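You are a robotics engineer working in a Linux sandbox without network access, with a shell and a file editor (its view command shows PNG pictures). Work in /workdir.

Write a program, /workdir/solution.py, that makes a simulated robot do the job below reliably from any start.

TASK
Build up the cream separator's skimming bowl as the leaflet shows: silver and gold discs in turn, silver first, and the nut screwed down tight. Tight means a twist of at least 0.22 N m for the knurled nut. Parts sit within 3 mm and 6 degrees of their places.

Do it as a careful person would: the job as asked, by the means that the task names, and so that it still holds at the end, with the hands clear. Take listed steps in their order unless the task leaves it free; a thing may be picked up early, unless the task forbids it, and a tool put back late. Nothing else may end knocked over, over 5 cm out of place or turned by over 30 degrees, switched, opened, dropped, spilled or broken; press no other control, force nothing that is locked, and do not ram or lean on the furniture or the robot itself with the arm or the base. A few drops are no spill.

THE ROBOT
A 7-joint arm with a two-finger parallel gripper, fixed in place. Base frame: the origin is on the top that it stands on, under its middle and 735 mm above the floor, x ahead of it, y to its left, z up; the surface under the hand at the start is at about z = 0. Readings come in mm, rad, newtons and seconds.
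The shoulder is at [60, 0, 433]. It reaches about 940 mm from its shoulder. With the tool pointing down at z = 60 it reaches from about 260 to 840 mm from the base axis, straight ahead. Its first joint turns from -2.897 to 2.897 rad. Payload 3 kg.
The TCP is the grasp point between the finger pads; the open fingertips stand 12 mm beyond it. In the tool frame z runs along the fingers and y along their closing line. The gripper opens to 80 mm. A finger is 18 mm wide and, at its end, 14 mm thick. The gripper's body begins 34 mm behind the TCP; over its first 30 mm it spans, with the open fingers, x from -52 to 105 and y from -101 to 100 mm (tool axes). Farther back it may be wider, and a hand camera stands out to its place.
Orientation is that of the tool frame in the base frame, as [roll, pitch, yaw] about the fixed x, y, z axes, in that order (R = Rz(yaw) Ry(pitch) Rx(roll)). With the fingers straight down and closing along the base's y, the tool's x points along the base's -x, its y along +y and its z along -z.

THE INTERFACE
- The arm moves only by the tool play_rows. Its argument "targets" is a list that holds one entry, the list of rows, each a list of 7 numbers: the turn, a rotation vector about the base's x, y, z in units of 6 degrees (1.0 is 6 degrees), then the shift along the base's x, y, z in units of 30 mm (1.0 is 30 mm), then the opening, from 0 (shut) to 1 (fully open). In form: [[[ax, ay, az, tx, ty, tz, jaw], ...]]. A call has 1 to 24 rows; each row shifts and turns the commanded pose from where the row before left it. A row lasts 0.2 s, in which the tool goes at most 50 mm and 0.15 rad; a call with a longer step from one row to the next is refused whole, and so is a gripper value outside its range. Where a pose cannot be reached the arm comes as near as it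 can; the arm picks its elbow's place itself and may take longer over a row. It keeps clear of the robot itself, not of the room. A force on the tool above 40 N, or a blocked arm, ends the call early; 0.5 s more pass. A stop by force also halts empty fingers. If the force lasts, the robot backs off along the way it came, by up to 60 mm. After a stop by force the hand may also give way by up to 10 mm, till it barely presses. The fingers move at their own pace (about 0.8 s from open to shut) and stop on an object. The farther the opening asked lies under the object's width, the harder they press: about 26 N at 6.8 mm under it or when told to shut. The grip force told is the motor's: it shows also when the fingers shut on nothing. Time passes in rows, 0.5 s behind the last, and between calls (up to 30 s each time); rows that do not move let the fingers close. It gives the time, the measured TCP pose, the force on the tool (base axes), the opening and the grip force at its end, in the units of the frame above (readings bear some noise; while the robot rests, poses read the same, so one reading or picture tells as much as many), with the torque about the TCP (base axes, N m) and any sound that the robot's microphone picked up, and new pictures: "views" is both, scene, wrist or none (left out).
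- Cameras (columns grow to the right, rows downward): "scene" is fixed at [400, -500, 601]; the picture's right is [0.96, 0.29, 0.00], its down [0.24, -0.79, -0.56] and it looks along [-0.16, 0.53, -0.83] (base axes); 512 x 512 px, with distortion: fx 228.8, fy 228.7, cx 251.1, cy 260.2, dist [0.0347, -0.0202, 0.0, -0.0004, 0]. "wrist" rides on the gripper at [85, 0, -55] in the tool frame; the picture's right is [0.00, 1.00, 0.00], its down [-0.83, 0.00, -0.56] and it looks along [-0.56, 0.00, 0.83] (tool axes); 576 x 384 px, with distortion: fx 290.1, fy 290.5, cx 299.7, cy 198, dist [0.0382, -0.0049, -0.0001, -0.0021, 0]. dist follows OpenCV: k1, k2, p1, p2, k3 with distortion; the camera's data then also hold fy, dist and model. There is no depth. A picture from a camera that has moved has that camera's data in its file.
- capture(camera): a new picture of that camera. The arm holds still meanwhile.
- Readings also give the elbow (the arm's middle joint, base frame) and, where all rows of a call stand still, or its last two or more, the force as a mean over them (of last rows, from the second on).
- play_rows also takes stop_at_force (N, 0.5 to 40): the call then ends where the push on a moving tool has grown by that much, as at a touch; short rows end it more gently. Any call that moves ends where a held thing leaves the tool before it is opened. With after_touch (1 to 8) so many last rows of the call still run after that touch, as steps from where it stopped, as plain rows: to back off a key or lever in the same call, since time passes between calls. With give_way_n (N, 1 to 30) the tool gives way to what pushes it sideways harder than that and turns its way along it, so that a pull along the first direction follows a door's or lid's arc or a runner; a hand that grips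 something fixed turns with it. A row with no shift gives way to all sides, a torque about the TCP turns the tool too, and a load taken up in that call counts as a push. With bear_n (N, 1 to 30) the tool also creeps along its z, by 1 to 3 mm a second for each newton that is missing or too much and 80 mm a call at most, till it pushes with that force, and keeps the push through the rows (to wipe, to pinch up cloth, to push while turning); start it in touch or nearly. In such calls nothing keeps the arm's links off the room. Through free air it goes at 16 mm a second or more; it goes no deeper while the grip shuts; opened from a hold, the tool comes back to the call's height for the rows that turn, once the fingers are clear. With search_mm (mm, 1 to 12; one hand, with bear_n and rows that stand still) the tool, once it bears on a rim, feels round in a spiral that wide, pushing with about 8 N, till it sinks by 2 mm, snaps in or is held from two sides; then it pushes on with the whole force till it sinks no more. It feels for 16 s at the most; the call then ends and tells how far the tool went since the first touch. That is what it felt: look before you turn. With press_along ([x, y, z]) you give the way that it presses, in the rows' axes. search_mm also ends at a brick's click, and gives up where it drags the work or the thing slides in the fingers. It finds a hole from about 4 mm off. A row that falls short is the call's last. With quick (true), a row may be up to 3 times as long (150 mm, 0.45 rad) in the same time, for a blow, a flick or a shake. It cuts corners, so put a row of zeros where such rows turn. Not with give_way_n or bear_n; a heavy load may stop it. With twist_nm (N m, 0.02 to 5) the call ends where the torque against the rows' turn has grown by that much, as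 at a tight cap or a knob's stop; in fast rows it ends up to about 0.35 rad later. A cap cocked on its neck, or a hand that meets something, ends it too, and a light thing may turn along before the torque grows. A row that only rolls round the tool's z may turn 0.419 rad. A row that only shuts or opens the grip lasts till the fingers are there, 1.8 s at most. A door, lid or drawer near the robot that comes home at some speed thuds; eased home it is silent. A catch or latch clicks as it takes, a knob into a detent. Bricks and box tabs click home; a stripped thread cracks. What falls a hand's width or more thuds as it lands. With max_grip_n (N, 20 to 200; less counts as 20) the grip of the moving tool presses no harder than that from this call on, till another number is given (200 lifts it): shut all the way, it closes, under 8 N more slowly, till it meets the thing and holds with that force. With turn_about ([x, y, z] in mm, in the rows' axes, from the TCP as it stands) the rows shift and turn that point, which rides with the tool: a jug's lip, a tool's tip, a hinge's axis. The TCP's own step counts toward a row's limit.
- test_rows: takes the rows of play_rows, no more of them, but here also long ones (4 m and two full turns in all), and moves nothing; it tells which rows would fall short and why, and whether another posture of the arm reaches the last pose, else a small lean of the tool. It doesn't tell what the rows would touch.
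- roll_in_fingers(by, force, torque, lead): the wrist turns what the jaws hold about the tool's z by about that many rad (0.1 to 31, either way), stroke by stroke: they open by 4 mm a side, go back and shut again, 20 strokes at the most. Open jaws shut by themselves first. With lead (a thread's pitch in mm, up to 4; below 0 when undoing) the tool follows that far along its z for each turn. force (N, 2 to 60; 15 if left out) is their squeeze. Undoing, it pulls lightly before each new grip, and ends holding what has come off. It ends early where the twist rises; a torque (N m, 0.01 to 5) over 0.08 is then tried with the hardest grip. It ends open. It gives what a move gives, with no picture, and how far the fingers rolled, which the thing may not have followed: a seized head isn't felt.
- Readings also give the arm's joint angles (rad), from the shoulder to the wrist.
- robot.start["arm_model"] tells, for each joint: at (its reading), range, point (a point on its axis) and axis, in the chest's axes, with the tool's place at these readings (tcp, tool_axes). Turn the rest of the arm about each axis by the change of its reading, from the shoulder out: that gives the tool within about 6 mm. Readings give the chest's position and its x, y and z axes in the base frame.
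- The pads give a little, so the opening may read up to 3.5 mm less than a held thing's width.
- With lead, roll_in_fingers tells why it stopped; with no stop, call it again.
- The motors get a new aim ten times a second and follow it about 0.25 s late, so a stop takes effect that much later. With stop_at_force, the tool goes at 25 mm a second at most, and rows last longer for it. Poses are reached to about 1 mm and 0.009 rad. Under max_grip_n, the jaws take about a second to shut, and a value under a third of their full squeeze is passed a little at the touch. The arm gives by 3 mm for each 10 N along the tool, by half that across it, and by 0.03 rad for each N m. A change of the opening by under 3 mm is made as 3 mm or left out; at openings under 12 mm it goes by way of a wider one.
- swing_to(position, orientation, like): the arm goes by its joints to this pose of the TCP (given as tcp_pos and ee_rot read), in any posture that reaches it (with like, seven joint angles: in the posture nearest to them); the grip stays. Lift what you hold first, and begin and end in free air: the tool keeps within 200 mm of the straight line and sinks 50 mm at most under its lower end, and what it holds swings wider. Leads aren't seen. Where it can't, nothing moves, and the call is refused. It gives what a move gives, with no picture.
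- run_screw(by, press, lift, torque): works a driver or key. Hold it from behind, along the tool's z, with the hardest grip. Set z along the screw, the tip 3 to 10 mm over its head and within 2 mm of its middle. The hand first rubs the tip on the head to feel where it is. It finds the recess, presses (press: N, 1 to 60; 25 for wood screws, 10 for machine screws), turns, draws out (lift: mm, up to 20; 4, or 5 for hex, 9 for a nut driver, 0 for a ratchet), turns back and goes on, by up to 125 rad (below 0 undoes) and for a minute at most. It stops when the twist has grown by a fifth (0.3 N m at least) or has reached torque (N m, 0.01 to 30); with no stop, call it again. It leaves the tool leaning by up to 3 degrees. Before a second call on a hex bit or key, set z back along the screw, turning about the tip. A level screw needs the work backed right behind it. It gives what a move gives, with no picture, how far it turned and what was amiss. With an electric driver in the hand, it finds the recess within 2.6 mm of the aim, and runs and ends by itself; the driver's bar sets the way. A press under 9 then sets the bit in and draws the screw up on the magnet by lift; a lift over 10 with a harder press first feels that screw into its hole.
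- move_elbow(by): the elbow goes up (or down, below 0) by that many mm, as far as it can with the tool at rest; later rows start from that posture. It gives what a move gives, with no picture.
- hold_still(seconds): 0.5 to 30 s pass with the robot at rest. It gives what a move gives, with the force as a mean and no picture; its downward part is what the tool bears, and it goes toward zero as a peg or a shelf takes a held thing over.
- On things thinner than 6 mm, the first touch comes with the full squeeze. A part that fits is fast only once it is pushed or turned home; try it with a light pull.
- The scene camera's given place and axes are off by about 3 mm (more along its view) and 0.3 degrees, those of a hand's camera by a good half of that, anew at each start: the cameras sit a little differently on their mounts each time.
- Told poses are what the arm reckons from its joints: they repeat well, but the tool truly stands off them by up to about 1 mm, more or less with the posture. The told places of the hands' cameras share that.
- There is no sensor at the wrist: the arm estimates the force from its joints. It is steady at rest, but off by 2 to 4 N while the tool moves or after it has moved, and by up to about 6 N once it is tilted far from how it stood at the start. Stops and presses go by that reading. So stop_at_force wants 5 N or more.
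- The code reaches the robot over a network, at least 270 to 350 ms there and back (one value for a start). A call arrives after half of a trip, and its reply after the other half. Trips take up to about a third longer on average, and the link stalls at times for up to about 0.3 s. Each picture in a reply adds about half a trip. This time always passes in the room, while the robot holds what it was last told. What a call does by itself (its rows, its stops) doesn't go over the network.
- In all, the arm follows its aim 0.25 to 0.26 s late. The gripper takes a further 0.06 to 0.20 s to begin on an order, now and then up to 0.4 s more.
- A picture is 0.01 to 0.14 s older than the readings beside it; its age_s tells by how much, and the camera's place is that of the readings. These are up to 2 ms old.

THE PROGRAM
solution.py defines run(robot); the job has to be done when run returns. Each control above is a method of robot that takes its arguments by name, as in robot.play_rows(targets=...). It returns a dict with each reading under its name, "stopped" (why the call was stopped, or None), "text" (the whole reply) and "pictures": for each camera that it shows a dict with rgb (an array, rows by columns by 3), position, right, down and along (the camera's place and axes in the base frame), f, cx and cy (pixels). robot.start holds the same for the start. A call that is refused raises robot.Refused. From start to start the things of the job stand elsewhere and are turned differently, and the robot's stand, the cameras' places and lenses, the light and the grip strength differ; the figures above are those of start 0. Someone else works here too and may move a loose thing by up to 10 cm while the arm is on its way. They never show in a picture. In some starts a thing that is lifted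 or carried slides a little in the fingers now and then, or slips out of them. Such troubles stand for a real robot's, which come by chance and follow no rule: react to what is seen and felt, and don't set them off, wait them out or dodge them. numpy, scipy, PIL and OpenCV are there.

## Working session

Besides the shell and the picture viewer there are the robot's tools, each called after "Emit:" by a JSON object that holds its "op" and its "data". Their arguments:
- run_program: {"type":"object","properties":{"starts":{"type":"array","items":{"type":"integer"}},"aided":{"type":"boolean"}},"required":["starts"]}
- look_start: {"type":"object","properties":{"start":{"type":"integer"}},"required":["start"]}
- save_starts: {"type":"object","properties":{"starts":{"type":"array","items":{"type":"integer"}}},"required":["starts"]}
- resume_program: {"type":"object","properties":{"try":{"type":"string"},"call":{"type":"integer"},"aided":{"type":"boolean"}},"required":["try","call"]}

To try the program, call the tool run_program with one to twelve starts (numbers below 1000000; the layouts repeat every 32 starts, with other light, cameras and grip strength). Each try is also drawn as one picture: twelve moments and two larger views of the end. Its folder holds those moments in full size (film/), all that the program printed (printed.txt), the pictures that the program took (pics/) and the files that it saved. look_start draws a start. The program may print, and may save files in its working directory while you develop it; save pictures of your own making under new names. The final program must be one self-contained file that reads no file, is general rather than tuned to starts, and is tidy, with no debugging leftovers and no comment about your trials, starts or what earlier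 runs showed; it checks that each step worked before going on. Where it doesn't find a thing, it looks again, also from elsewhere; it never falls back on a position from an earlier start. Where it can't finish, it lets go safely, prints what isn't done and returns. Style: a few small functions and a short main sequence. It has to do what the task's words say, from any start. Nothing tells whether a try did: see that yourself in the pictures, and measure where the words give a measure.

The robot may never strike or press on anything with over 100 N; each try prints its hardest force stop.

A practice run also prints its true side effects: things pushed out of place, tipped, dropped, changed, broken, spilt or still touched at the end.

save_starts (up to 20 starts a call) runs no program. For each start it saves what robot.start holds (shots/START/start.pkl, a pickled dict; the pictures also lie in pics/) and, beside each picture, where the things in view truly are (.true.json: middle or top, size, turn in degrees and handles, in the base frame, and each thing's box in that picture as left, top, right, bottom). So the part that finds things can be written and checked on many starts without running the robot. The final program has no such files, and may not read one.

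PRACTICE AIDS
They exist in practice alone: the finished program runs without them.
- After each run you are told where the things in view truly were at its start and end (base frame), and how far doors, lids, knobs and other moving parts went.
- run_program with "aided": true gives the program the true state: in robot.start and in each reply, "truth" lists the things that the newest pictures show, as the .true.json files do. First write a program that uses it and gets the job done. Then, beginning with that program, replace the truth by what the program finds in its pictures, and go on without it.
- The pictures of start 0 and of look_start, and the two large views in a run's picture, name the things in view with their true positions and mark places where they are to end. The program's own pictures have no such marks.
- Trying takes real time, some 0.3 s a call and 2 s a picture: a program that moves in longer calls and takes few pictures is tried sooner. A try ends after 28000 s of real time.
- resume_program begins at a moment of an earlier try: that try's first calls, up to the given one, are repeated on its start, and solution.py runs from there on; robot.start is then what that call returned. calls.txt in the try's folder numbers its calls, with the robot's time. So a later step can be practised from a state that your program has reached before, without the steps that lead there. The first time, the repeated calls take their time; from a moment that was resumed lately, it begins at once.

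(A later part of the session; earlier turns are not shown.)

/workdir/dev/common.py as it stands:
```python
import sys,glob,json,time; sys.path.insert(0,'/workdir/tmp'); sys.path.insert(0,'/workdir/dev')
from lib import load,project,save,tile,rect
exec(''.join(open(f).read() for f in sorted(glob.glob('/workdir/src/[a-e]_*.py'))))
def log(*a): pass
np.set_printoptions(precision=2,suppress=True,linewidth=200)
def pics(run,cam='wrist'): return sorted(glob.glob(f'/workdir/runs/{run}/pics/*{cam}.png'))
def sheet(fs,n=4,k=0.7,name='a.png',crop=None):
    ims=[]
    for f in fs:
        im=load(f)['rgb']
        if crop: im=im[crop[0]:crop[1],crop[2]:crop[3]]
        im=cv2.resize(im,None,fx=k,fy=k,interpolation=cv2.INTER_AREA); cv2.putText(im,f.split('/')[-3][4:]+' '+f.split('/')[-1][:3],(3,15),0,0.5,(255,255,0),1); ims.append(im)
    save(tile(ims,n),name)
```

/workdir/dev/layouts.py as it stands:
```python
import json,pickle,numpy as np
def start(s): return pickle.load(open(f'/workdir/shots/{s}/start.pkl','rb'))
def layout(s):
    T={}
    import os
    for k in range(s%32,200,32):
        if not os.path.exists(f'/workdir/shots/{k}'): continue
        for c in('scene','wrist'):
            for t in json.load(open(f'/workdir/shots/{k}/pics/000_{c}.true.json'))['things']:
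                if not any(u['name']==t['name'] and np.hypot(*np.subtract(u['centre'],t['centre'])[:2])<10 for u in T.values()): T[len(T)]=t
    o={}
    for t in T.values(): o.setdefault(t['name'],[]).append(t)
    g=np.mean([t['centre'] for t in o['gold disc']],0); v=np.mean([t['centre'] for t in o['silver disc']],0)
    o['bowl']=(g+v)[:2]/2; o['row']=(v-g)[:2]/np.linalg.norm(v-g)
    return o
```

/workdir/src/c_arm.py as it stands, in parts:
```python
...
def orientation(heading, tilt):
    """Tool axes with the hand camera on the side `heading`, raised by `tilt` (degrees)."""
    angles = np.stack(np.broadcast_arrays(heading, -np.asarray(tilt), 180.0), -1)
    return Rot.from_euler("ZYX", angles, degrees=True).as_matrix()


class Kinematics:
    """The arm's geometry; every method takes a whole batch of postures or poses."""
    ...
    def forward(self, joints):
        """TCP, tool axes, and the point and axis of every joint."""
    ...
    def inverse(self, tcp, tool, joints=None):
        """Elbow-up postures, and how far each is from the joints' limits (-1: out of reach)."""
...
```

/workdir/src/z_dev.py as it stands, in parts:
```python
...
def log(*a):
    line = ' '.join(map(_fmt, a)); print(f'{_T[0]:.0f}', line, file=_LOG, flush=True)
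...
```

Emit:
{"op": "run_program", "data": {"starts": [12,1,2,15,19,26,31,27,5,9,22,25], "aided": true}}

```text
start 12: the program ran to its end; ended at 310 s after 160 calls; force stops 0; side effects: none; picture: runs/017_start12/film.png
truly, at the start (base frame, mm): milk distributor middle [104.0, 467.0, 32.0], turned -138.0 degrees; silver disc middle [285.0, 725.0, 36.0], turned -90.0 degrees; silver disc middle [375.0, 725.0, 36.0], turned -90.0 degrees; silver disc middle [285.0, 635.0, 36.0], turned -90.0 degrees; silver disc middle [375.0, 635.0, 36.0], turned -90.0 degrees; gold disc middle [285.0, 225.0, 36.0], turned -90.0 degrees; gold disc middle [375.0, 225.0, 36.0], turned -90.0 degrees; gold disc middle [285.0, 135.0, 36.0], turned -90.0 degrees; gold disc middle [375.0, 135.0, 36.0], turned -90.0 degrees; top disc middle [458.0, 362.0, 16.0], turned 87.0 degrees; bowl hood middle [177.0, 609.0, 38.0], turned -92.0 degrees; knurled nut middle [223.0, 321.0, 9.0], turned -48.0 degrees
truly, at the end (base frame, mm): milk distributor middle [330.0, 429.0, 64.0], turned -156.0 degrees; silver disc middle [285.0, 635.0, 36.0], turned -90.0 degrees; gold disc middle [330.0, 430.0, 65.0], turned -52.0 degrees; gold disc middle [285.0, 135.0, 36.0], turned -90.0 degrees; top disc middle [458.0, 362.0, 16.0], turned 87.0 degrees; bowl hood middle [175.0, 608.0, 38.0], turned -93.0 degrees; knurled nut middle [223.0, 321.0, 9.0], turned -48.0 degrees; bowl bottom middle [330.0, 430.0, 66.0], turned -90.0 degrees; skimming bowl leaflet middle [631.0, 363.0, 133.0], turned -90.0 degrees
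Not done: the hand cannot get at the silver disc
end t 309.2

start 1: the program ran to its end; ended at 452 s after 248 calls; force stops 0; side effects: porch sep nut is still touched; picture: runs/017_start1/film.png
truly, at the start (base frame, mm): milk distributor middle [387.0, 472.0, 32.0], turned -28.0 degrees; silver disc middle [235.0, 775.0, 36.0], turned -90.0 degrees; silver disc middle [325.0, 775.0, 36.0], turned -90.0 degrees; silver disc middle [235.0, 685.0, 36.0], turned -90.0 degrees; silver disc middle [325.0, 685.0, 36.0], turned -90.0 degrees; gold disc middle [235.0, 275.0, 36.0], turned -90.0 degrees; gold disc middle [325.0, 275.0, 36.0], turned -90.0 degrees; gold disc middle [235.0, 185.0, 36.0], turned -90.0 degrees; gold disc middle [325.0, 185.0, 36.0], turned -90.0 degrees; top disc middle [138.0, 401.0, 16.0], turned -13.0 degrees; bowl hood middle [392.0, 584.0, 38.0], turned -171.0 degrees; knurled nut middle [187.0, 113.0, 9.0], turned -36.0 degrees; bowl bottom middle [280.0, 480.0, 66.0], turned -90.0 degrees; skimming bowl leaflet middle [563.0, 599.0, 133.0], turned -85.0 degrees
truly, at the end (base frame, mm): bowl hood middle [280.0, 481.0, 70.0], turned -164.0 degrees; knurled nut middle [279.0, 481.0, 133.0], turned -100.0 degrees; bowl bottom middle [280.0, 480.0, 66.0], turned -90.0 degrees; skimming bowl leaflet middle [563.0, 599.0, 133.0], turned -85.0 degrees
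Not done: stuck
end t 451.2

start 2: the program ran to its end; ended at 479 s after 261 calls; force stops 0; side effects: none; picture: runs/017_start2/film.png
truly, at the start (base frame, mm): milk distributor middle [110.0, 438.0, 32.0], turned -1.0 degrees; silver disc middle [285.0, 725.0, 36.0], turned -90.0 degrees; silver disc middle [375.0, 725.0, 36.0], turned -90.0 degrees; silver disc middle [285.0, 635.0, 36.0], turned -90.0 degrees; silver disc middle [375.0, 635.0, 36.0], turned -90.0 degrees; gold disc middle [285.0, 225.0, 36.0], turned -90.0 degrees; gold disc middle [375.0, 225.0, 36.0], turned -90.0 degrees; gold disc middle [285.0, 135.0, 36.0], turned -90.0 degrees; gold disc middle [375.0, 135.0, 36.0], turned -90.0 degrees; top disc middle [251.0, 538.0, 16.0], turned -69.0 degrees; bowl hood middle [394.0, 534.0, 38.0], turned 172.0 degrees; knurled nut middle [192.0, 370.0, 9.0], turned 126.0 degrees; bowl bottom middle [330.0, 430.0, 66.0], turned -90.0 degrees; skimming bowl leaflet middle [625.0, 418.0, 133.0], turned -97.0 degrees
truly, at the end (base frame, mm): bowl hood middle [331.0, 431.0, 70.0], turned 171.0 degrees; knurled nut middle [330.0, 430.0, 127.0], turned 112.0 degrees; bowl bottom middle [330.0, 430.0, 66.0], turned -90.0 degrees; skimming bowl leaflet middle [625.0, 418.0, 133.0], turned -97.0 degrees
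end t 478.4

start 15: the program ran to its end; ended at 457 s after 244 calls; force stops 0; side effects: none; picture: runs/017_start15/film.png
truly, at the start (base frame, mm): milk distributor middle [462.0, 9.0, 32.0], turned -46.0 degrees; silver disc middle [276.0, 42.0, 36.0], turned 45.0 degrees; silver disc middle [212.0, 106.0, 36.0], turned 45.0 degrees; silver disc middle [339.0, 106.0, 36.0], turned 45.0 degrees; silver disc middle [276.0, 170.0, 36.0], turned 45.0 degrees; gold disc middle [629.0, 396.0, 36.0], turned 45.0 degrees; gold disc middle [566.0, 459.0, 36.0], turned 45.0 degrees; gold disc middle [693.0, 459.0, 36.0], turned 45.0 degrees; gold disc middle [629.0, 523.0, 36.0], turned 45.0 degrees; top disc middle [555.0, 138.0, 16.0], turned -95.0 degrees; bowl hood middle [184.0, 230.0, 38.0], turned -60.0 degrees; knurled nut middle [597.0, 297.0, 9.0], turned -98.0 degrees; skimming bowl leaflet middle [354.0, 564.0, 133.0], turned 34.0 degrees; bowl bottom middle [453.0, 283.0, 66.0], turned 45.0 degrees
truly, at the end (base frame, mm): bowl hood middle [452.0, 283.0, 70.0], turned -83.0 degrees; knurled nut middle [453.0, 283.0, 127.0], turned -91.0 degrees; bowl bottom middle [453.0, 283.0, 66.0], turned 45.0 degrees; skimming bowl leaflet middle [354.0, 564.0, 133.0], turned 34.0 degrees
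end t 456.2

start 19: the program crashed; ended at 340 s after 152 calls; force stops 0; side effects: none; picture: runs/017_start19/film.png
truly, at the start (base frame, mm): milk distributor middle [303.0, 585.0, 32.0], turned -22.0 degrees; silver disc middle [573.0, 665.0, 36.0], turned -135.0 degrees; silver disc middle [636.0, 601.0, 36.0], turned -135.0 degrees; silver disc middle [509.0, 601.0, 36.0], turned -135.0 degrees; silver disc middle [573.0, 537.0, 36.0], turned -135.0 degrees; gold disc middle [219.0, 311.0, 36.0], turned -135.0 degrees; gold disc middle [283.0, 247.0, 36.0], turned -135.0 degrees; gold disc middle [156.0, 247.0, 36.0], turned -135.0 degrees; gold disc middle [219.0, 184.0, 36.0], turned -135.0 degrees; top disc middle [190.0, 485.0, 16.0], turned -170.0 degrees; bowl hood middle [690.0, 431.0, 38.0], turned 82.0 degrees; knurled nut middle [232.0, 407.0, 9.0], turned 6.0 degrees; skimming bowl leaflet middle [553.0, 143.0, 133.0], turned -141.0 degrees; bowl bottom middle [396.0, 424.0, 66.0], turned -135.0 degrees
truly, at the end (base frame, mm): milk distributor middle [396.0, 424.0, 64.0], turned -37.0 degrees; silver disc middle [573.0, 665.0, 36.0], turned -135.0 degrees; silver disc middle [636.0, 601.0, 36.0], turned -135.0 degrees; silver disc middle [573.0, 536.0, 40.0], turned -141.0 degrees; gold disc middle [395.0, 424.0, 49.0], turned -121.0 degrees; gold disc middle [283.0, 247.0, 36.0], turned -135.0 degrees; gold disc middle [156.0, 247.0, 36.0], turned -135.0 degrees; gold disc middle [219.0, 184.0, 36.0], turned -135.0 degrees; top disc middle [190.0, 485.0, 16.0], turned -170.0 degrees; bowl hood middle [690.0, 431.0, 38.0], turned 82.0 degrees; knurled nut middle [232.0, 407.0, 9.0], turned 6.0 degrees; bowl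 bottom middle [396.0, 424.0, 66.0], turned -135.0 degrees
Traceback (most recent call last):
  File "solution.py", line 726, in run
    pick_up(bench, kind)
    ~~~~~~~^^^^^^^^^^^^^
  File "solution.py", line 644, in pick_up
    if not bench.travel(plan.above) or not see_again(bench, part):
                                           ~~~~~~~~~^^^^^^^^^^^^^
  File "solution.py", line 631, in see_again
    search(bench, [before])
    ~~~~~~^^^^^^^^^^^^^^^^^
  File "solution.py", line 557, in search
    view = bench.look_at(spot * [1, 1, 0], wish=wish)
  File "solution.py", line 503, in look_at
    return self.arm.look() if plan and self.travel(plan.above) else None
                                       ~~~~~~~~~~~^^^^^^^^^^^^
  File "solution.py", line 499, in travel
    return not any(self.arm.swing(joints) for joints in self.route(goal))
               ~~~^^^^^^^^^^^^^^^^^^^^^^^^^^^^^^^^^^^^^^^^^^^^^^^^^^^^^^^
  File "solution.py", line 499, in <genexpr>
    return not any(self.arm.swing(joints) for joints in self.route(goal))
                   ~~~~~~~~~~~~~~^^^^^^^^
  File "solution.py", line 343, in swing
    self.note(self.robot.swing_to(position=tcp.tolist(), orientation=angles.tolist(), like=joints.tolist()), (tcp, tool))
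              ~~~~~~~~~~~~~~~~~~~^^^^^^^^^^^^^^^^^^^^^^^^^^^^^^^^^^^^^^^^^^^^^^^^^^^^^^^^^^^^^^^^^^^^^^^^^^
Refused: it found no way there; nothing moved

start 26: the program ran to its end; ended at 265 s after 128 calls; force stops 0; side effects: porch sep disc3 is still touched; picture: runs/017_start26/film.png
truly, at the start (base frame, mm): milk distributor middle [334.0, 396.0, 32.0], turned -151.0 degrees; silver disc middle [714.0, 523.0, 36.0], turned -135.0 degrees; silver disc middle [778.0, 460.0, 36.0], turned -135.0 degrees; silver disc middle [650.0, 460.0, 36.0], turned -135.0 degrees; silver disc middle [714.0, 396.0, 36.0], turned -135.0 degrees; gold disc middle [361.0, 170.0, 36.0], turned -135.0 degrees; gold disc middle [424.0, 106.0, 36.0], turned -135.0 degrees; gold disc middle [297.0, 106.0, 36.0], turned -135.0 degrees; gold disc middle [361.0, 42.0, 36.0], turned -135.0 degrees; top disc middle [504.0, 526.0, 16.0], turned -113.0 degrees; bowl hood middle [667.0, 242.0, 38.0], turned -174.0 degrees; knurled nut middle [535.0, -77.0, 9.0], turned 46.0 degrees
truly, at the end (base frame, mm): milk distributor middle [538.0, 283.0, 64.0], turned 178.0 degrees; silver disc middle [714.0, 523.0, 36.0], turned -135.0 degrees; silver disc middle [778.0, 460.0, 36.0], turned -135.0 degrees; silver disc middle [538.0, 284.0, 53.0], turned -120.0 degrees; gold disc middle [538.0, 281.0, 89.0], turned -174.0 degrees; gold disc middle [297.0, 106.0, 36.0], turned -135.0 degrees; gold disc middle [361.0, 42.0, 36.0], turned -135.0 degrees; top disc middle [504.0, 526.0, 16.0], turned -113.0 degrees; knurled nut middle [535.0, -77.0, 9.0], turned 46.0 degrees; bowl bottom middle [537.0, 283.0, 66.0], turned -135.0 degrees; skimming bowl leaflet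 middle [793.0, 98.0, 133.0], turned -139.0 degrees
Not done: stuck
end t 264.7

start 31: the program ran to its end; ended at 248 s after 119 calls; force stops 0; side effects: none; picture: runs/017_start31/film.png
truly, at the start (base frame, mm): milk distributor middle [415.0, 132.0, 32.0], turned 44.0 degrees; silver disc middle [785.0, 382.0, 36.0], turned -135.0 degrees; silver disc middle [849.0, 318.0, 36.0], turned -135.0 degrees; silver disc middle [721.0, 318.0, 36.0], turned -135.0 degrees; silver disc middle [785.0, 255.0, 36.0], turned -135.0 degrees; gold disc middle [431.0, 28.0, 36.0], turned -135.0 degrees; gold disc middle [495.0, -35.0, 36.0], turned -135.0 degrees; gold disc middle [368.0, -35.0, 36.0], turned -135.0 degrees; gold disc middle [431.0, -99.0, 36.0], turned -135.0 degrees; top disc middle [421.0, 231.0, 16.0], turned -43.0 degrees; bowl hood middle [709.0, 72.0, 38.0], turned 0.0 degrees; knurled nut middle [341.0, 102.0, 9.0], turned -152.0 degrees; bowl bottom middle [608.0, 141.0, 66.0], turned -135.0 degrees; skimming bowl leaflet middle [847.0, -46.0, 133.0], turned -138.0 degrees
truly, at the end (base frame, mm): milk distributor middle [608.0, 142.0, 64.0], turned 35.0 degrees; silver disc middle [785.0, 382.0, 36.0], turned -135.0 degrees; silver disc middle [849.0, 318.0, 36.0], turned -135.0 degrees; gold disc middle [495.0, -35.0, 36.0], turned -135.0 degrees; gold disc middle [368.0, -35.0, 36.0], turned -135.0 degrees; gold disc middle [609.0, 142.0, 57.0], turned -122.0 degrees; top disc middle [421.0, 231.0, 16.0], turned -43.0 degrees; bowl hood middle [709.0, 72.0, 38.0], turned 0.0 degrees; knurled nut middle [341.0, 102.0, 9.0], turned -152.0 degrees; bowl bottom middle [608.0, 141.0, 66.0], turned -135.0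 degrees; skimming bowl leaflet middle [847.0, -46.0, 133.0], turned -138.0 degrees
Not done: the hand cannot get at the silver disc
end t 247.8

start 27: the program ran to its end; ended at 484 s after 258 calls; force stops 0; side effects: none; picture: runs/017_start27/film.png
truly, at the start (base frame, mm): milk distributor middle [280.0, 519.0, 32.0], turned -1.0 degrees; silver disc middle [285.0, 425.0, 36.0], turned -90.0 degrees; silver disc middle [375.0, 425.0, 36.0], turned -90.0 degrees; silver disc middle [285.0, 335.0, 36.0], turned -90.0 degrees; silver disc middle [375.0, 335.0, 36.0], turned -90.0 degrees; gold disc middle [285.0, -75.0, 36.0], turned -90.0 degrees; gold disc middle [375.0, -75.0, 36.0], turned -90.0 degrees; gold disc middle [285.0, -165.0, 36.0], turned -90.0 degrees; gold disc middle [375.0, -165.0, 36.0], turned -90.0 degrees; top disc middle [352.0, 241.0, 16.0], turned -141.0 degrees; bowl hood middle [466.0, 132.0, 38.0], turned -19.0 degrees; knurled nut middle [445.0, -23.0, 9.0], turned 86.0 degrees; skimming bowl leaflet middle [632.0, 50.0, 133.0], turned -91.0 degrees; bowl bottom middle [330.0, 130.0, 66.0], turned -90.0 degrees
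truly, at the end (base frame, mm): bowl hood middle [329.0, 129.0, 70.0], turned -13.0 degrees; knurled nut middle [330.0, 130.0, 127.0], turned -179.0 degrees; bowl bottom middle [330.0, 130.0, 66.0], turned -90.0 degrees; skimming bowl leaflet middle [632.0, 50.0, 133.0], turned -91.0 degrees
end t 483.4

start 5: the program ran to its end; ended at 473 s after 256 calls; force stops 0; side effects: none; picture: runs/017_start5/film.png
truly, at the start (base frame, mm): milk distributor middle [456.0, 149.0, 32.0], turned -116.0 degrees; silver disc middle [643.0, 240.0, 36.0], turned -135.0 degrees; silver disc middle [707.0, 177.0, 36.0], turned -135.0 degrees; silver disc middle [580.0, 177.0, 36.0], turned -135.0 degrees; silver disc middle [643.0, 113.0, 36.0], turned -135.0 degrees; gold disc middle [290.0, -113.0, 36.0], turned -135.0 degrees; gold disc middle [354.0, -177.0, 36.0], turned -135.0 degrees; gold disc middle [226.0, -177.0, 36.0], turned -135.0 degrees; gold disc middle [290.0, -240.0, 36.0], turned -135.0 degrees; top disc middle [285.0, 65.0, 16.0], turned -55.0 degrees; bowl hood middle [623.0, -18.0, 38.0], turned 111.0 degrees; knurled nut middle [126.0, -188.0, 9.0], turned -96.0 degrees; bowl bottom middle [467.0, 0.0, 66.0], turned -135.0 degrees; skimming bowl leaflet middle [696.0, -213.0, 133.0], turned -137.0 degrees
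truly, at the end (base frame, mm): bowl hood middle [466.0, 0.0, 70.0], turned 111.0 degrees; knurled nut middle [467.0, -1.0, 127.0], turned -31.0 degrees; bowl bottom middle [467.0, -1.0, 66.0], turned -135.0 degrees; skimming bowl leaflet middle [696.0, -213.0, 133.0], turned -137.0 degrees
end t 472.6

start 9: the program ran to its end; ended at 93 s after 37 calls; force stops 0; side effects: porch sep core is still touched; picture: runs/017_start9/film.png
truly, at the start (base frame, mm): milk distributor middle [354.0, 61.0, 32.0], turned 166.0 degrees; silver disc middle [679.0, 276.0, 36.0], turned -135.0 degrees; silver disc middle [742.0, 212.0, 36.0], turned -135.0 degrees; silver disc middle [615.0, 212.0, 36.0], turned -135.0 degrees; silver disc middle [679.0, 149.0, 36.0], turned -135.0 degrees; gold disc middle [325.0, -78.0, 36.0], turned -135.0 degrees; gold disc middle [389.0, -141.0, 36.0], turned -135.0 degrees; gold disc middle [262.0, -141.0, 36.0], turned -135.0 degrees; gold disc middle [325.0, -205.0, 36.0], turned -135.0 degrees; top disc middle [422.0, 174.0, 16.0], turned -30.0 degrees; bowl hood middle [422.0, -49.0, 38.0], turned -55.0 degrees; knurled nut middle [604.0, 114.0, 9.0], turned -47.0 degrees; bowl bottom middle [502.0, 35.0, 66.0], turned -135.0 degrees; skimming bowl leaflet middle [707.0, -61.0, 133.0], turned -142.0 degrees
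truly, at the end (base frame, mm): milk distributor middle [502.0, 36.0, 64.0], turned 176.0 degrees; silver disc middle [679.0, 276.0, 36.0], turned -135.0 degrees; silver disc middle [742.0, 212.0, 36.0], turned -135.0 degrees; silver disc middle [679.0, 149.0, 36.0], turned -135.0 degrees; gold disc middle [325.0, -78.0, 36.0], turned -135.0 degrees; gold disc middle [389.0, -141.0, 36.0], turned -135.0 degrees; gold disc middle [262.0, -141.0, 36.0], turned -135.0 degrees; gold disc middle [325.0, -205.0, 36.0], turned -135.0 degrees; top disc middle [422.0, 174.0, 16.0], turned -30.0 degrees; bowl hood middle [422.0, -49.0, 38.0], turned -55.0 degrees; knurled nut middle [604.0, 114.0, 9.0], turned -47.0 degrees; bowl bottom middle [502.0, 36.0, 66.0], turned -135.0 degrees; skimming bowl leaflet middle [707.0, -61.0, 133.0], turned -142.0 degrees
Not done: stuck
end t 92.3

start 22: the program crashed; ended at 325 s after 172 calls; force stops 0; side effects: none; picture: runs/017_start22/film.png
truly, at the start (base frame, mm): milk distributor middle [82.0, 714.0, 32.0], turned 2.0 degrees; silver disc middle [185.0, 725.0, 36.0], turned -90.0 degrees; silver disc middle [275.0, 725.0, 36.0], turned -90.0 degrees; silver disc middle [185.0, 635.0, 36.0], turned -90.0 degrees; silver disc middle [275.0, 635.0, 36.0], turned -90.0 degrees; gold disc middle [185.0, 225.0, 36.0], turned -90.0 degrees; gold disc middle [275.0, 225.0, 36.0], turned -90.0 degrees; gold disc middle [185.0, 135.0, 36.0], turned -90.0 degrees; gold disc middle [275.0, 135.0, 36.0], turned -90.0 degrees; top disc middle [440.0, 159.0, 16.0], turned -67.0 degrees; bowl hood middle [344.0, 357.0, 38.0], turned 132.0 degrees; knurled nut middle [151.0, 292.0, 9.0], turned -85.0 degrees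; bowl bottom middle [230.0, 430.0, 66.0], turned -90.0 degrees
truly, at the end (base frame, mm): milk distributor middle [230.0, 430.0, 64.0], turned -18.0 degrees; silver disc middle [230.0, 430.0, 68.0], turned -67.0 degrees; top disc middle [440.0, 159.0, 16.0], turned -67.0 degrees; bowl hood middle [344.0, 357.0, 38.0], turned 132.0 degrees; knurled nut middle [151.0, 292.0, 9.0], turned -85.0 degrees; bowl bottom middle [230.0, 430.0, 66.0], turned -90.0 degrees; skimming bowl leaflet middle [543.0, 487.0, 133.0], turned -96.0 degrees
Traceback (most recent call last):
  File "solution.py", line 726, in run
    pick_up(bench, kind)
    ~~~~~~~^^^^^^^^^^^^^
  File "solution.py", line 644, in pick_up
    if not bench.travel(plan.above) or not see_again(bench, part):
           ~~~~~~~~~~~~^^^^^^^^^^^^
  File "solution.py", line 499, in travel
    return not any(self.arm.swing(joints) for joints in self.route(goal))
               ~~~^^^^^^^^^^^^^^^^^^^^^^^^^^^^^^^^^^^^^^^^^^^^^^^^^^^^^^^
  File "solution.py", line 499, in <genexpr>
    return not any(self.arm.swing(joints) for joints in self.route(goal))
                   ~~~~~~~~~~~~~~^^^^^^^^
  File "solution.py", line 343, in swing
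    self.note(self.robot.swing_to(position=tcp.tolist(), orientation=angles.tolist(), like=joints.tolist()), (tcp, tool))
              ~~~~~~~~~~~~~~~~~~~^^^^^^^^^^^^^^^^^^^^^^^^^^^^^^^^^^^^^^^^^^^^^^^^^^^^^^^^^^^^^^^^^^^^^^^^^^
Refused: it found no way there; nothing moved

start 25: the program ran to its end; ended at 302 s after 154 calls; force stops 0; side effects: none; picture: runs/017_start25/film.png
truly, at the start (base frame, mm): milk distributor middle [187.0, 680.0, 32.0], turned -145.0 degrees; silver disc middle [285.0, 775.0, 36.0], turned -90.0 degrees; silver disc middle [375.0, 775.0, 36.0], turned -90.0 degrees; silver disc middle [285.0, 685.0, 36.0], turned -90.0 degrees; silver disc middle [375.0, 685.0, 36.0], turned -90.0 degrees; gold disc middle [285.0, 275.0, 36.0], turned -90.0 degrees; gold disc middle [375.0, 275.0, 36.0], turned -90.0 degrees; gold disc middle [285.0, 185.0, 36.0], turned -90.0 degrees; gold disc middle [375.0, 185.0, 36.0], turned -90.0 degrees; top disc middle [174.0, 463.0, 16.0], turned -161.0 degrees; bowl hood middle [479.0, 515.0, 38.0], turned 32.0 degrees; knurled nut middle [491.0, 393.0, 9.0], turned -134.0 degrees; bowl bottom middle [330.0, 480.0, 66.0], turned -90.0 degrees
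truly, at the end (base frame, mm): milk distributor middle [330.0, 481.0, 64.0], turned -156.0 degrees; silver disc middle [285.0, 775.0, 36.0], turned -90.0 degrees; gold disc middle [330.0, 481.0, 65.0], turned -45.0 degrees; gold disc middle [285.0, 185.0, 36.0], turned -90.0 degrees; top disc middle [174.0, 463.0, 16.0], turned -161.0 degrees; bowl hood middle [479.0, 515.0, 38.0], turned 32.0 degrees; knurled nut middle [491.0, 393.0, 9.0], turned -134.0 degrees; bowl bottom middle [330.0, 480.0, 66.0], turned -90.0 degrees; skimming bowl leaflet middle [657.0, 514.0, 133.0], turned -92.0 degrees
Not done: the hand cannot get at the silver disc
end t 301.5
```

```bash
cd /workdir && for s in 12 1 2 15 19 26 31 27 5 9 22 25; do echo "== $s"; grep "SLIP\|SLID\|LANDED" runs/017_start$s/log.txt | cut -c1-250; done
```

```text
== 12
205 SLID [1.03 0.04 1.03]
== 1
287 SLID [-0.47 -0.9 -0.48]
447 SLID [0.34 -1.08 0.34]
== 2
303 SLID [0.9 -0.21 0.9]
337 SLID [-0.56 -0.99 -0.32]
== 15
== 19
== 26
127 SLID [0.76 0.48 0.76]
225 SLIPPED at [428.5, 104.1, 61.7] F[-1.7, -1.9, 2.3] w18.6 stopped in row 2: the held thing left the tool 
230 LANDED (((538.00 283.00 49.00) 0 (39.00 59.00)) ((424.00 107.00 36.00) 0 (26.00 46.00)) ((297.00 106.00 36.00) 0 (26.00 46.00)) ((361.00 42.00 36.00) 0 (26.00 46.00)))
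231 LANDED (((538.00 283.00 49.00) 0 (39.00 59.00)) ((424.00 107.00 36.00) 0 (26.00 46.00)) ((297.00 106.00 36.00) 0 (26.00 46.00)) ((361.00 42.00 36.00) 0 (26.00 46.00)))
259 SLID [-1.65 -0.78 -1.65]
== 31
165 SLID [-0.77 0.52 -0.77]
== 27
156 SLID [0.53 -0.96 0.52]
224 SLID [0.69 0.4 0.69]
258 SLID [0.35 -0.95 0.35]
323 SLID [0.92 -0.4 0.93]
387 SLID [1.65 0.1 0.44]
477 SLID [-1.56 0.12 -0.42]
== 5
386 SLID [-0.66 -1.1 -0.18]
466 SLID [-0.52 -0.97 -0.52]
== 9
85 SLID [2.8 0.24 1.62]
== 22
== 25
262 SLID [-1.06 0.27 -0.61]
```

```bash
cd /workdir && cat > dev/ih.sh <<'E'
#!/bin/bash
# in-hand lines of a run
grep "in hand\|PUT\|SLIP" /workdir/runs/$1/log.txt | sed 's/stopped in row.*/STOP/; s/in hand //; s/True//; s/truth//' | cut -c1-150
E
chmod +x dev/ih.sh; dev/ih.sh 017_start9; dev/ih.sh 017_start26 | tail -18;  dev/ih.sh 017_start19 | tail -12; grep -v "plan\|swing" runs/017_start19/log.txt | grep -B12 -A3 "again.*\(False\|\[0\.[0-4]\)" | cut -c1-200 | head -60
```

```text
76 closed [0.53 0.0 -1.43] [0.55 0.69 -1.42] [1.0 0.88] [0.31 -0.33]   ([-0.82 -0.34 -2.2] 0)
80 lifted [0.53 0.0 -1.43] [0.53 0.86 -1.43] [1.0 0.85] [0.31 -0.33]   ([-0.44 0.22 -1.99] 0)
85 hover [0.53 0.0 -1.43] [3.35 0.93 0.2] [1.0 0.56] [-0.32 -1.09] False  ([-4.13 0.34 3.96] 1)
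91 PUT distributor short by 6.90 side [0.76 0.48] (-0.50 0.70 1.10) STOP
118 closed [13.81 0.0 -7.4] [13.79 -0.59 -7.42] [1.0 1.0] [0.39 0.48]   ([14.1 0.76 -6.82] 0)
122 lifted [13.81 0.0 -7.4] [13.8 -0.72 -7.41] [1.0 1.0] [0.42 0.44]   ([13.88 0.7 -7.06] 0)
127 hover [13.81 0.0 -7.4] [14.55 -0.11 -6.66] [0.77 1.0] [0.1 0.06]   ([12.79 0.24 -4.47] 4)
133 PUT silver disc short by -0.60 side [-0.13 0.13] (0.60 0.20 1.50) None
152 closed [14.35 0.0 -7.27] [14.28 -0.19 -7.35] [0.98 0.56] [-0.1 0.31]   ([15.03 -0.07 -6.47] 0)
156 lifted [14.35 0.0 -7.27] [14.1 0.31 -7.53] [0.77 1.0] [0.47 0.38]   ([14.41 0.59 -6.23] 0)
161 hover [14.35 0.0 -7.27] [14.08 -0.28 -7.55] [0.94 1.0] [0.47 0.37]   ([14.7 0.03 -6.51] 0)
167 PUT gold disc short by 1.09 side [0.71 -0.05] (-0.30 1.90 3.50) None
189 closed [14.51 0.0 -6.83] [14.38 0.16 -6.96] [1.0 1.0] [0.47 0.49]   ([13.33 0.05 -7.73] 0)
193 lifted [14.51 0.0 -6.83] [14.18 0.21 -7.16] [1.0 0.96] [0.46 0.48]   ([13.2 -0.8 -7.02] 0)
198 hover [14.51 0.0 -6.83] [14.26 0.34 -7.08] [0.79 0.96] [0.52 0.51]   ([14.04 -0.55 -7.59] 0)
204 PUT silver disc short by 1.49 side [0.4 0.21] (-3.40 1.00 2.00) None
223 closed [14.24 0.0 -7.41] [14.31 1.33 -7.34] [0.54 0.96] [0.22 0.36]   ([13.62 0.06 -7.88] 0)
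225 SLIPPED at [428.5, 104.1, 61.7] F[-1.7, -1.9, 2.3] w18.6 STOP
250 closed [14.57 0.0 -7.35] [14.28 0.46 -7.64] [0.6 0.98] [0.48 0.52]   ([15.38 -0.65 -7.96] 2)
254 lifted [14.57 0.0 -7.35] [12.34 0.29 -9.58] [0.65 0.73] [0.15 -0.06]   ([11.24 -0.91 -8.57] 5)
259 hover [14.57 0.0 -7.35] [12.62 -0.32 -9.3] [0.69 0.73] [0.21 -0.14]   ([10.54 -1.64 -7.84] 5)
264 PUT gold disc short by 27.15 side [-0.34 0.0] (-2.20 1.00 0.00) STOP
78 closed [-0.28 0.0 -4.0] [-0.64 -1.3 -4.01] [1.0 1.0] [0.45 -0.16]   ([-0.74 0.02 -3.9] 0)
82 lifted [-0.28 0.0 -4.0] [-0.66 -1.34 -4.01] [1.0 0.9] [0.42 -0.16]   ([-0.88 0.19 -4.0] 0)
86 hover [-0.28 0.0 -4.0] [-1.09 -1.42 -4.0] [0.98 0.94] [0.43 -0.19]   ([-0.81 -0.0 -3.6] 0)
93 PUT distributor short by 0.10 side [0.19 -0.39] (0.40 0.00 1.40) STOP
112 closed [9.97 0.0 -3.19] [9.89 0.18 -3.26] [0.73 1.0] [0.37 0.16]   ([8.94 0.33 -4.08] 0)
116 lifted [9.97 0.0 -3.19] [9.99 0.48 -3.16] [0.73 1.0] [0.3 0.08]   ([8.62 0.16 -3.55] 0)
121 hover [9.97 0.0 -3.19] [9.91 -0.67 -3.24] [0.92 1.0] [0.4 0.17]   ([8.91 -0.25 -4.23] 0)
126 PUT silver disc short by 0.60 side [-0.16 0.21] (-0.40 2.30 -0.70) None
145 closed [14.4 0.0 -7.23] [14.23 -0.96 -7.4] [0.6 0.92] [0.36 0.11]   ([14.07 0.09 -7.43] 0)
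149 lifted [14.4 0.0 -7.23] [14.41 -0.88 -7.22] [0.88 1.0] [0.4 0.08]   ([13.53 0.0 -7.96] 0)
153 hover [14.4 0.0 -7.23] [14.57 -0.63 -7.06] [0.96 1.0] [0.44 0.17]   ([13.35 0.6 -7.58] 0)
159 PUT gold disc short by 1.29 side [-0.43 0.35] (-0.60 1.80 0.00) None
15 fixtures [393.25 427.16 0.0] 45.10 (492.17 212.96 39.36) [[-0.71 0.71 -0.0 -407.02]] [223.25 -212.84 50.0]
21 move [256.2 242.97 300.0] at [256.2, 243.5, 300.0] F[0.3, -1.8, -0.3] w80.2  
25 move [604.51 568.52 300.0] at [604.7, 568.1, 300.0] F[-0.1, -0.7, -0.7] w80.2  
25 fixtures [400.2 419.44 0.0] 45.01 (491.89 213.58 39.22) [[-0.71 0.71 -0.0 -406.53]] [220.2 -220.56 50.0]
36 move [400.2 419.44 165.0] at [400.2, 419.4, 164.8] F[0.3, 0.0, 0.3] w80.2  
43 move [400.2 419.44 165.0] at [400.2, 419.7, 165.0] F[0.8, -1.7, 0.0] w80.2  
47 move [400.2 419.44 165.0] at [400.6, 419.7, 164.5] F[-0.8, -0.2, 0.8] w80.2  
50 move [400.2 419.44 165.0] at [400.2, 419.4, 165.0] F[-1.3, 1.1, 0.1] w80.2  
50 calibrated 8 [396.81 424.46 0.7 -0.02 -0.94] [-0.09 0.1 0.05] -0.49 rms 0.58
50 stock ((silv [510.52 601.67]) (silv [573.47 665.0]) (top  [190.28 486.16]) (gold [220.08 184.15]) (gold [283.36 246.65]) (gold [219.77 311.53]) (gold [156.37 247.73]) (dist [303.02 585.55]) (nut [2
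67 move [400.2 419.44 165.0] at [400.2, 419.4, 165.0] F[-1.3, 1.2, 0.2] w36.9  
70 move [303.02 585.55 155.0] at [303.1, 585.4, 155.0] F[-1.1, 0.0, 0.0] w36.9  
70 again distributor [303.02 585.55 64.0] [303.75 584.85 64.0] [1.0 1.0] [0.37 -0.23] True (milk distributor (303.00 585.00 32.00) 0 (0.00 64.00))
72 move [303.75 584.85 96.0] at [304.0, 584.6, 96.3] F[-0.4, 0.8, 0.6] w36.9  
73 move [303.75 584.85 96.0] at [303.8, 584.6, 96.3] F[-0.4, 0.8, 0.7] w36.9  
73 again distributor [303.75 584.85 64.0] [303.97 584.38 64.0] [0.98 0.92] [0.39 -0.26] True (milk distributor (303.00 585.00 32.00) 0 (0.00 64.00))
76 move [303.97 584.38 60.0] at [304.4, 584.2, 60.0] F[-0.1, -0.6, 0.8] w36.9  
77 move [303.97 584.38 60.0] at [304.2, 584.3, 60.1] F[-0.5, -1.0, 0.0] w22.0  
78 move [303.97 584.38 60.0] at [304.2, 584.3, 60.1] F[-0.5, -1.1, 0.0] w22.0  
--
82 route 1 size 0.01 margin 14
86 move [396.81 424.46 204.0] at [397.0, 424.2, 203.4] F[-0.8, 0.8, -0.5] w22.0  
86 in hand hover [-0.28 0.0 -4.0] [-1.09 -1.42 -4.0] [0.98 0.94] [0.43 -0.19] True truth ([-0.81 -0.0 -3.6] 0)
88 move [396.81 424.19 193.4] at [396.7, 423.6, 193.5] F[-0.4, 0.3, -0.5] w22.0  
93 move [396.81 424.19 89.0] at [397.0, 423.8, 92.1] F[0.4, 0.0, 1.4] w22.0 stopped in row 21: the force on the tool changed by as much as was asked 
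93 PUT distributor short by 0.10 side [0.19 -0.39] (0.40 0.00 1.40) stopped in row 21: the force on the tool changed by as much as was asked; the commanded pose now lies on the row's line, as far alon
94 move [397.0 423.8 92.1] at [397.0, 423.8, 92.1] F[0.7, 0.5, 0.8] w33.8  
96 move [397.0 423.8 170.0] at [396.6, 424.1, 170.2] F[-0.4, 0.5, -1.0] w33.8  
97 move [397.0 423.8 170.0] at [396.8, 424.2, 170.0] F[-0.5, 0.4, -0.9] w33.8  
97 placed (milk distributor (397.00 425.00 64.00) 0 (32.00 96.00))
100 move [397.0 423.8 170.0] at [396.8, 424.2, 170.0] F[-0.5, 0.4, -1.0] w71.8  
104 move [505.69 600.38 126.0] at [505.9, 600.7, 125.6] F[1.0, 1.5, -1.5] w71.8  
104 again silver disc [510.52 601.67 46.0] [510.3 601.2 46.0] [1.0 0.94] [0.17 0.11] True (silver disc (509.00 601.00 36.00) 0 (26.00 46.00))
106 move [505.47 599.9 67.0] at [506.1, 600.4, 67.2] F[0.7, 2.2, -0.3] w71.8  
107 move [505.47 599.9 67.0] at [505.7, 600.1, 66.7] F[0.4, 2.5, -0.1] w71.8  
107 again silver disc [510.3 601.2 46.0] [510.33 601.3 46.0] [0.75 0.92] [0.29 0.13] True (silver disc (509.00 601.00 36.00) 0 (26.00 46.00))
110 move [505.5 600.0 31.0] at [505.6, 600.4, 36.7] F[1.5, 1.4, -0.3] w71.8 stopped in row 4: the arm was blocked ['the forearm leant on something, up to 12 N']
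112 move [505.6 600.4 36.7] at [505.6, 600.4, 36.8] F[1.6, 1.4, -0.1] w57.4  
112 move [505.6 600.4 36.7] at [505.6, 600.4, 36.8] F[1.5, 1.4, -0.2] w57.4  
--
116 route 1 size 0.02 margin 14
121 move [391.85 425.11 149.0] at [391.7, 425.2, 148.7] F[0.6, 2.0, -0.4] w57.4  
121 in hand hover [9.97 0.0 -3.19] [9.91 -0.67 -3.24] [0.92 1.0] [0.4 0.17] True truth ([8.91 -0.25 -4.23] 0)
122 move [392.06 425.09 138.7] at [391.7, 425.5, 138.5] F[-0.5, 0.9, -0.3] w57.4  
126 move [392.06 425.09 59.7] at [391.9, 425.3, 60.3] F[-0.4, 2.3, -0.7] w57.4  
126 PUT silver disc short by 0.60 side [-0.16 0.21] (-0.40 2.30 -0.70) None
128 move [392.06 425.09 59.7] at [391.9, 425.2, 60.2] F[-0.3, 2.3, -0.5] w69.2  
129 move [392.06 425.09 170.0] at [391.6, 424.8, 171.2] F[-0.6, 2.8, -0.6] w69.2  
130 move [392.06 425.09 170.0] at [391.8, 424.9, 170.7] F[-0.8, 2.8, -0.5] w69.2  
130 placed (silver disc (395.00 425.00 45.00) 0 (35.00 55.00))
133 move [392.06 425.09 170.0] at [391.9, 424.9, 170.7] F[-0.8, 2.7, -0.5] w72.2  
136 move [217.27 315.86 126.0] at [217.4, 315.9, 126.0] F[-0.9, 0.4, 0.0] w72.2  
136 again gold disc [219.77 311.53 46.0] [220.12 311.02 46.0] [1.0 1.0] [0.26 0.11] True (gold disc (219.00 311.00 36.00) 0 (26.00 46.00))
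138 move [217.62 315.35 67.0] at [217.7, 315.3, 66.6] F[-1.0, 0.9, 0.2] w72.2  
139 move [217.62 315.35 67.0] at [217.7, 315.3, 66.8] F[-1.1, 1.0, 0.2] w72.2  
139 again gold disc [220.12 311.02 46.0] [220.6 310.95 46.0] [0.88 0.98] [0.32 0.11] True (gold disc (219.00 311.00 36.00) 0 (26.00 46.00))
142 move [218.1 315.28 31.0] at [217.7, 315.1, 30.7] F[-0.5, 1.9, 1.1] w72.2  
144 move [218.1 315.28 31.0] at [217.7, 315.1, 30.8] F[-0.4, 1.9, 1.2] w57.0  
145 move [218.1 315.28 31.0] at [217.7, 315.1, 30.8] F[-0.5, 1.9, 1.2] w57.0  
--
```

```bash
cd /workdir && grep -n "plan\|swing\|move" runs/017_start19/log.txt | awk -F: '$2 ~ /^(97|100|104|110) /' | cut -c1-200 | tail -28; cat runs/017_start19/pics/$(ls runs/017_start19/pics | grep json | sed -n 20p) | head -c 900; ls runs/017_start19/film
```

```text
63:97 move [397.0 423.8 170.0] at [396.8, 424.2, 170.0] F[-0.5, 0.4, -0.9] w33.8  
65:97 plan [396.81 424.46 49.0] (45 5 5) h 345.00 gap 18.64 spare 0.84 n 42
66:97 plan [396.81 424.46 49.0] (37.50 8 4) h 337.50 gap 17.41 spare 0.86 n 42
67:97 plan [396.81 424.46 49.0] (37.50 9 7) h 337.50 gap 20.41 spare 0.86 n 42
68:97 plan [396.81 424.46 49.0] (30 14 5) h 322.50 gap 18.30 spare 0.92 n 42
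69:97 plan [510.52 601.67 26.0] (45 5 5) h 15.00 gap 10.64 spare 0.54 n 53
70:97 plan [396.81 424.46 49.0] (45 5 5) h 345.00 gap 18.64 spare 0.84 n 42
71:97 plan [396.81 424.46 49.0] (37.50 8 4) h 337.50 gap 17.41 spare 0.86 n 42
72:97 plan [396.81 424.46 49.0] (37.50 9 7) h 337.50 gap 20.41 spare 0.86 n 42
73:97 plan [396.81 424.46 49.0] (30 14 5) h 322.50 gap 18.30 spare 0.92 n 42
74:97 plan [573.47 665.0 26.0] (37.50 8 4) h 15.00 gap 3.40 spare 0.17 n 4
75:97 plan [396.81 424.46 49.0] (45 5 5) h 345.00 gap 18.64 spare 0.84 n 42
76:97 plan [396.81 424.46 49.0] (37.50 8 4) h 337.50 gap 17.41 spare 0.86 n 42
77:97 plan [396.81 424.46 49.0] (37.50 9 7) h 337.50 gap 20.41 spare 0.86 n 42
78:97 plan [396.81 424.46 49.0] (30 14 5) h 322.50 gap 18.30 spare 0.92 n 42
79:97 plan [637.22 601.38 26.0] (37.50 9 7) h 0.00 gap 5.21 spare 0.18 n 5
80:97 plan [396.81 424.46 49.0] (45 5 5) h 345.00 gap 18.64 spare 0.84 n 42
81:97 plan [396.81 424.46 49.0] (37.50 8 4) h 337.50 gap 17.41 spare 0.86 n 42
82:97 plan [396.81 424.46 49.0] (37.50 9 7) h 337.50 gap 20.41 spare 0.86 n 42
83:97 plan [396.81 424.46 49.0] (30 14 5) h 322.50 gap 18.30 spare 0.92 n 42
84:97 plan [573.76 537.34 26.0] (45 5 5) h 97.50 gap 10.64 spare 0.54 n 46
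85:100 move [397.0 423.8 170.0] at [396.8, 424.2, 170.0] F[-0.5, 0.4, -1.0] w71.8  
87:104 move [505.69 600.38 126.0] at [505.9, 600.7, 125.6] F[1.0, 1.5, -1.5] w71.8  
92:110 move [505.5 600.0 31.0] at [505.6, 600.4, 36.7] F[1.5, 1.4, -0.3] w71.8 stopped in row 4: the arm was blocked ['the forearm leant on something, up to 12 N']
{"position": [527.2, 605.9, 136.2], "right": [0.2589, -0.9659, 0.0021], "down": [-0.9489, -0.2547, -0.1864], "along": [0.1805, 0.0463, -0.9825], "f": 290.1, "cx": 299.7, "cy": 198.0, "fy": 290.5, "dist": [0.0382, -0.0049, -0.0001, -0.0021, 0], "model": "radial", "age_s": 0.035}00_0s.png
01_20s.png
02_49s.png
03_77s.png
04_93s.png
05_111s.png
06_142s.png
07_170s.png
08_201s.png
09_236s.png
10_302s.png
11_340s.png
```

View /workdir/runs/017_start19/film.png

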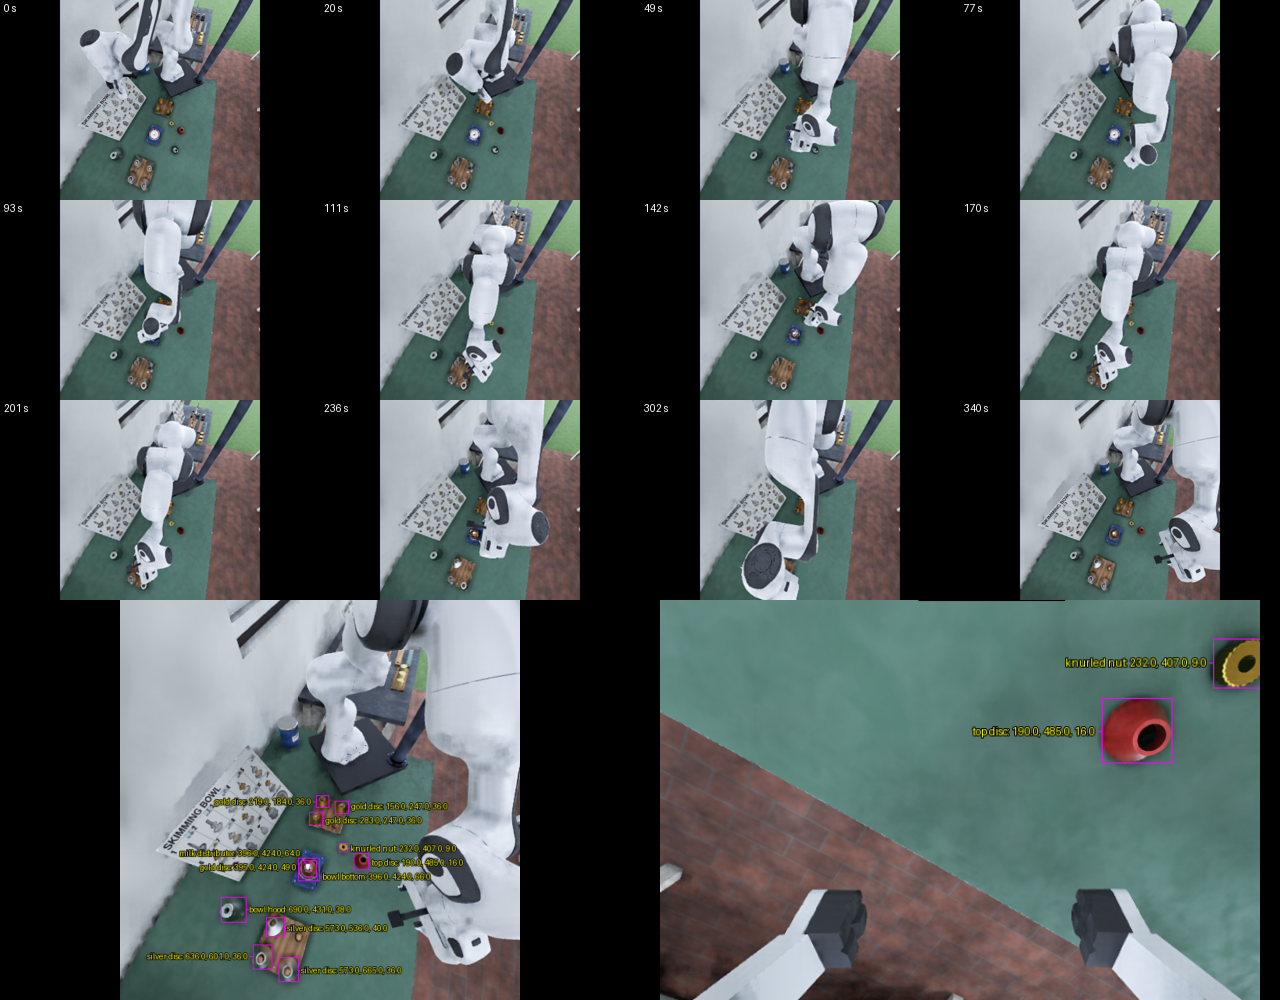

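```bash
cd /workdir && grep -h "leant\|blocked" runs/01[67]*/log.txt | cut -c1-200; grep "^10[0-9] swing\|^16[0-9] swing\|^17[0-9] swing" runs/017_start19/log.txt; cat > tmp/t.py <<'E'
exec(open('/workdir/dev/common.py').read())
from layouts import start
K=Kinematics(start(19))
print(K.points); print(K.axes)
for tcp,h,t in (([505.6,600.4,36.7],15,45),):
    q,sp=K.inverse(np.array([tcp]),orientation(np.array([h]),t)); _,_,P,A=K.forward(q)
    print(q); print(P[0,3:],A[0,4:])
    tip=np.array([396,424,124.])
    d=tip-P[0,5]; print('tip in link5: along forearm',d@A[0,4],'along j6',d@A[0,5],'other',d@np.cross(A[0,4],A[0,5]))
E
python tmp/t.py
```

```text
110 move [505.5 600.0 31.0] at [505.6, 600.4, 36.7] F[1.5, 1.4, -0.3] w71.8 stopped in row 4: the arm was blocked ['the forearm leant on something, up to 12 N']
174 move [569.12 538.17 31.0] at [572.7, 542.9, 41.6] F[0.1, 2.1, -0.3] w71.8 stopped in row 4: the arm was blocked (forearm on something outside) ['the forearm leant on something, up to 44 N', 'harde
189 move [569.82 537.82 31.0] at [572.9, 542.8, 43.2] F[-2.0, 2.3, -0.4] w72.2 stopped in row 4: the arm was blocked (forearm on something outside) ['the forearm leant on something, up to 43 N', 'hard
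191 move [572.9 542.8 43.2] at [574.2, 543.9, 46.7] F[1.2, 3.3, 8.5] w51.7  ['the forearm leant on something, up to 8 N', 'hardest press of base, trunk or arm so far: 43 N']
204 move [569.66 538.86 31.0] at [572.9, 543.8, 43.2] F[-0.4, 2.4, -1.0] w71.8 stopped in row 4: the arm was blocked (forearm on something outside) ['the forearm leant on something, up to 48 N', 'hard
206 move [572.9 543.8 43.2] at [573.9, 545.2, 46.8] F[-0.2, 3.8, 8.7] w49.8  ['the forearm leant on something, up to 7 N', 'hardest press of base, trunk or arm so far: 48 N']
220 move [569.54 539.74 31.0] at [573.4, 544.3, 43.1] F[-1.1, 2.5, -0.8] w72.2 stopped in row 4: the arm was blocked (forearm on something outside) ['the forearm leant on something, up to 45 N', 'hard
222 move [573.4 544.3 43.1] at [576.1, 536.1, 41.9] F[-7.4, -23.6, -0.2] w32.7  ['the forearm leant on something, up to 33 N', 'hardest press of base, trunk or arm so far: 48 N']
224 move [576.1 536.1 41.9] at [576.3, 535.5, 42.0] F[-0.7, 2.4, -0.6] w71.8  ['the forearm leant on something, up to 34 N', 'hardest press of base, trunk or arm so far: 48 N']
103 swing [505.69 600.38 126.0] at [506.1, 600.9, 125.6] F[1.0, 1.4, -1.4] w71.8   [0.95 0.95 0.0 1.52 -1.54 0.47 -1.08]
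167 swing [569.24 537.96 126.0] at [569.4, 537.6, 125.6] F[0.3, 2.4, -0.4] w71.8   [0.89 0.96 0.0 1.5 -1.3 0.68 -1.05]
[[ 60.   -0.1 433. ]
 [ 60.   -0.1 433. ]
 [  8.6 -15.2 744.5]
 [ 85.6  10.9 758.4]
 [382.1 109.3 520.3]
 [382.1 109.3 520.3]
 [465.7 136.8 413.3]]
[[ 0.    0.    1.  ]
 [-0.28  0.96  0.  ]
 [-0.16 -0.05  0.99]
 [-0.32  0.95 -0.01]
 [ 0.62  0.2  -0.76]
 [-0.31  0.95  0.  ]
 [ 0.    0.   -1.  ]]
[[ 0.95  1.17  0.    1.35 -1.63  0.47 -0.98]]
[[247.39 263.12 480.55]
 [416.78 501.13 217.97]
 [416.78 501.13 217.97]
 [437.31 582.06 107.41]] [[ 0.34  0.48 -0.81]
 [-0.42 -0.69 -0.59]
 [ 0.68  0.18 -0.71]]
tip in link5: along forearm 32.172440470577406 along j6 117.21277577241044 other -20.89301513618575
```

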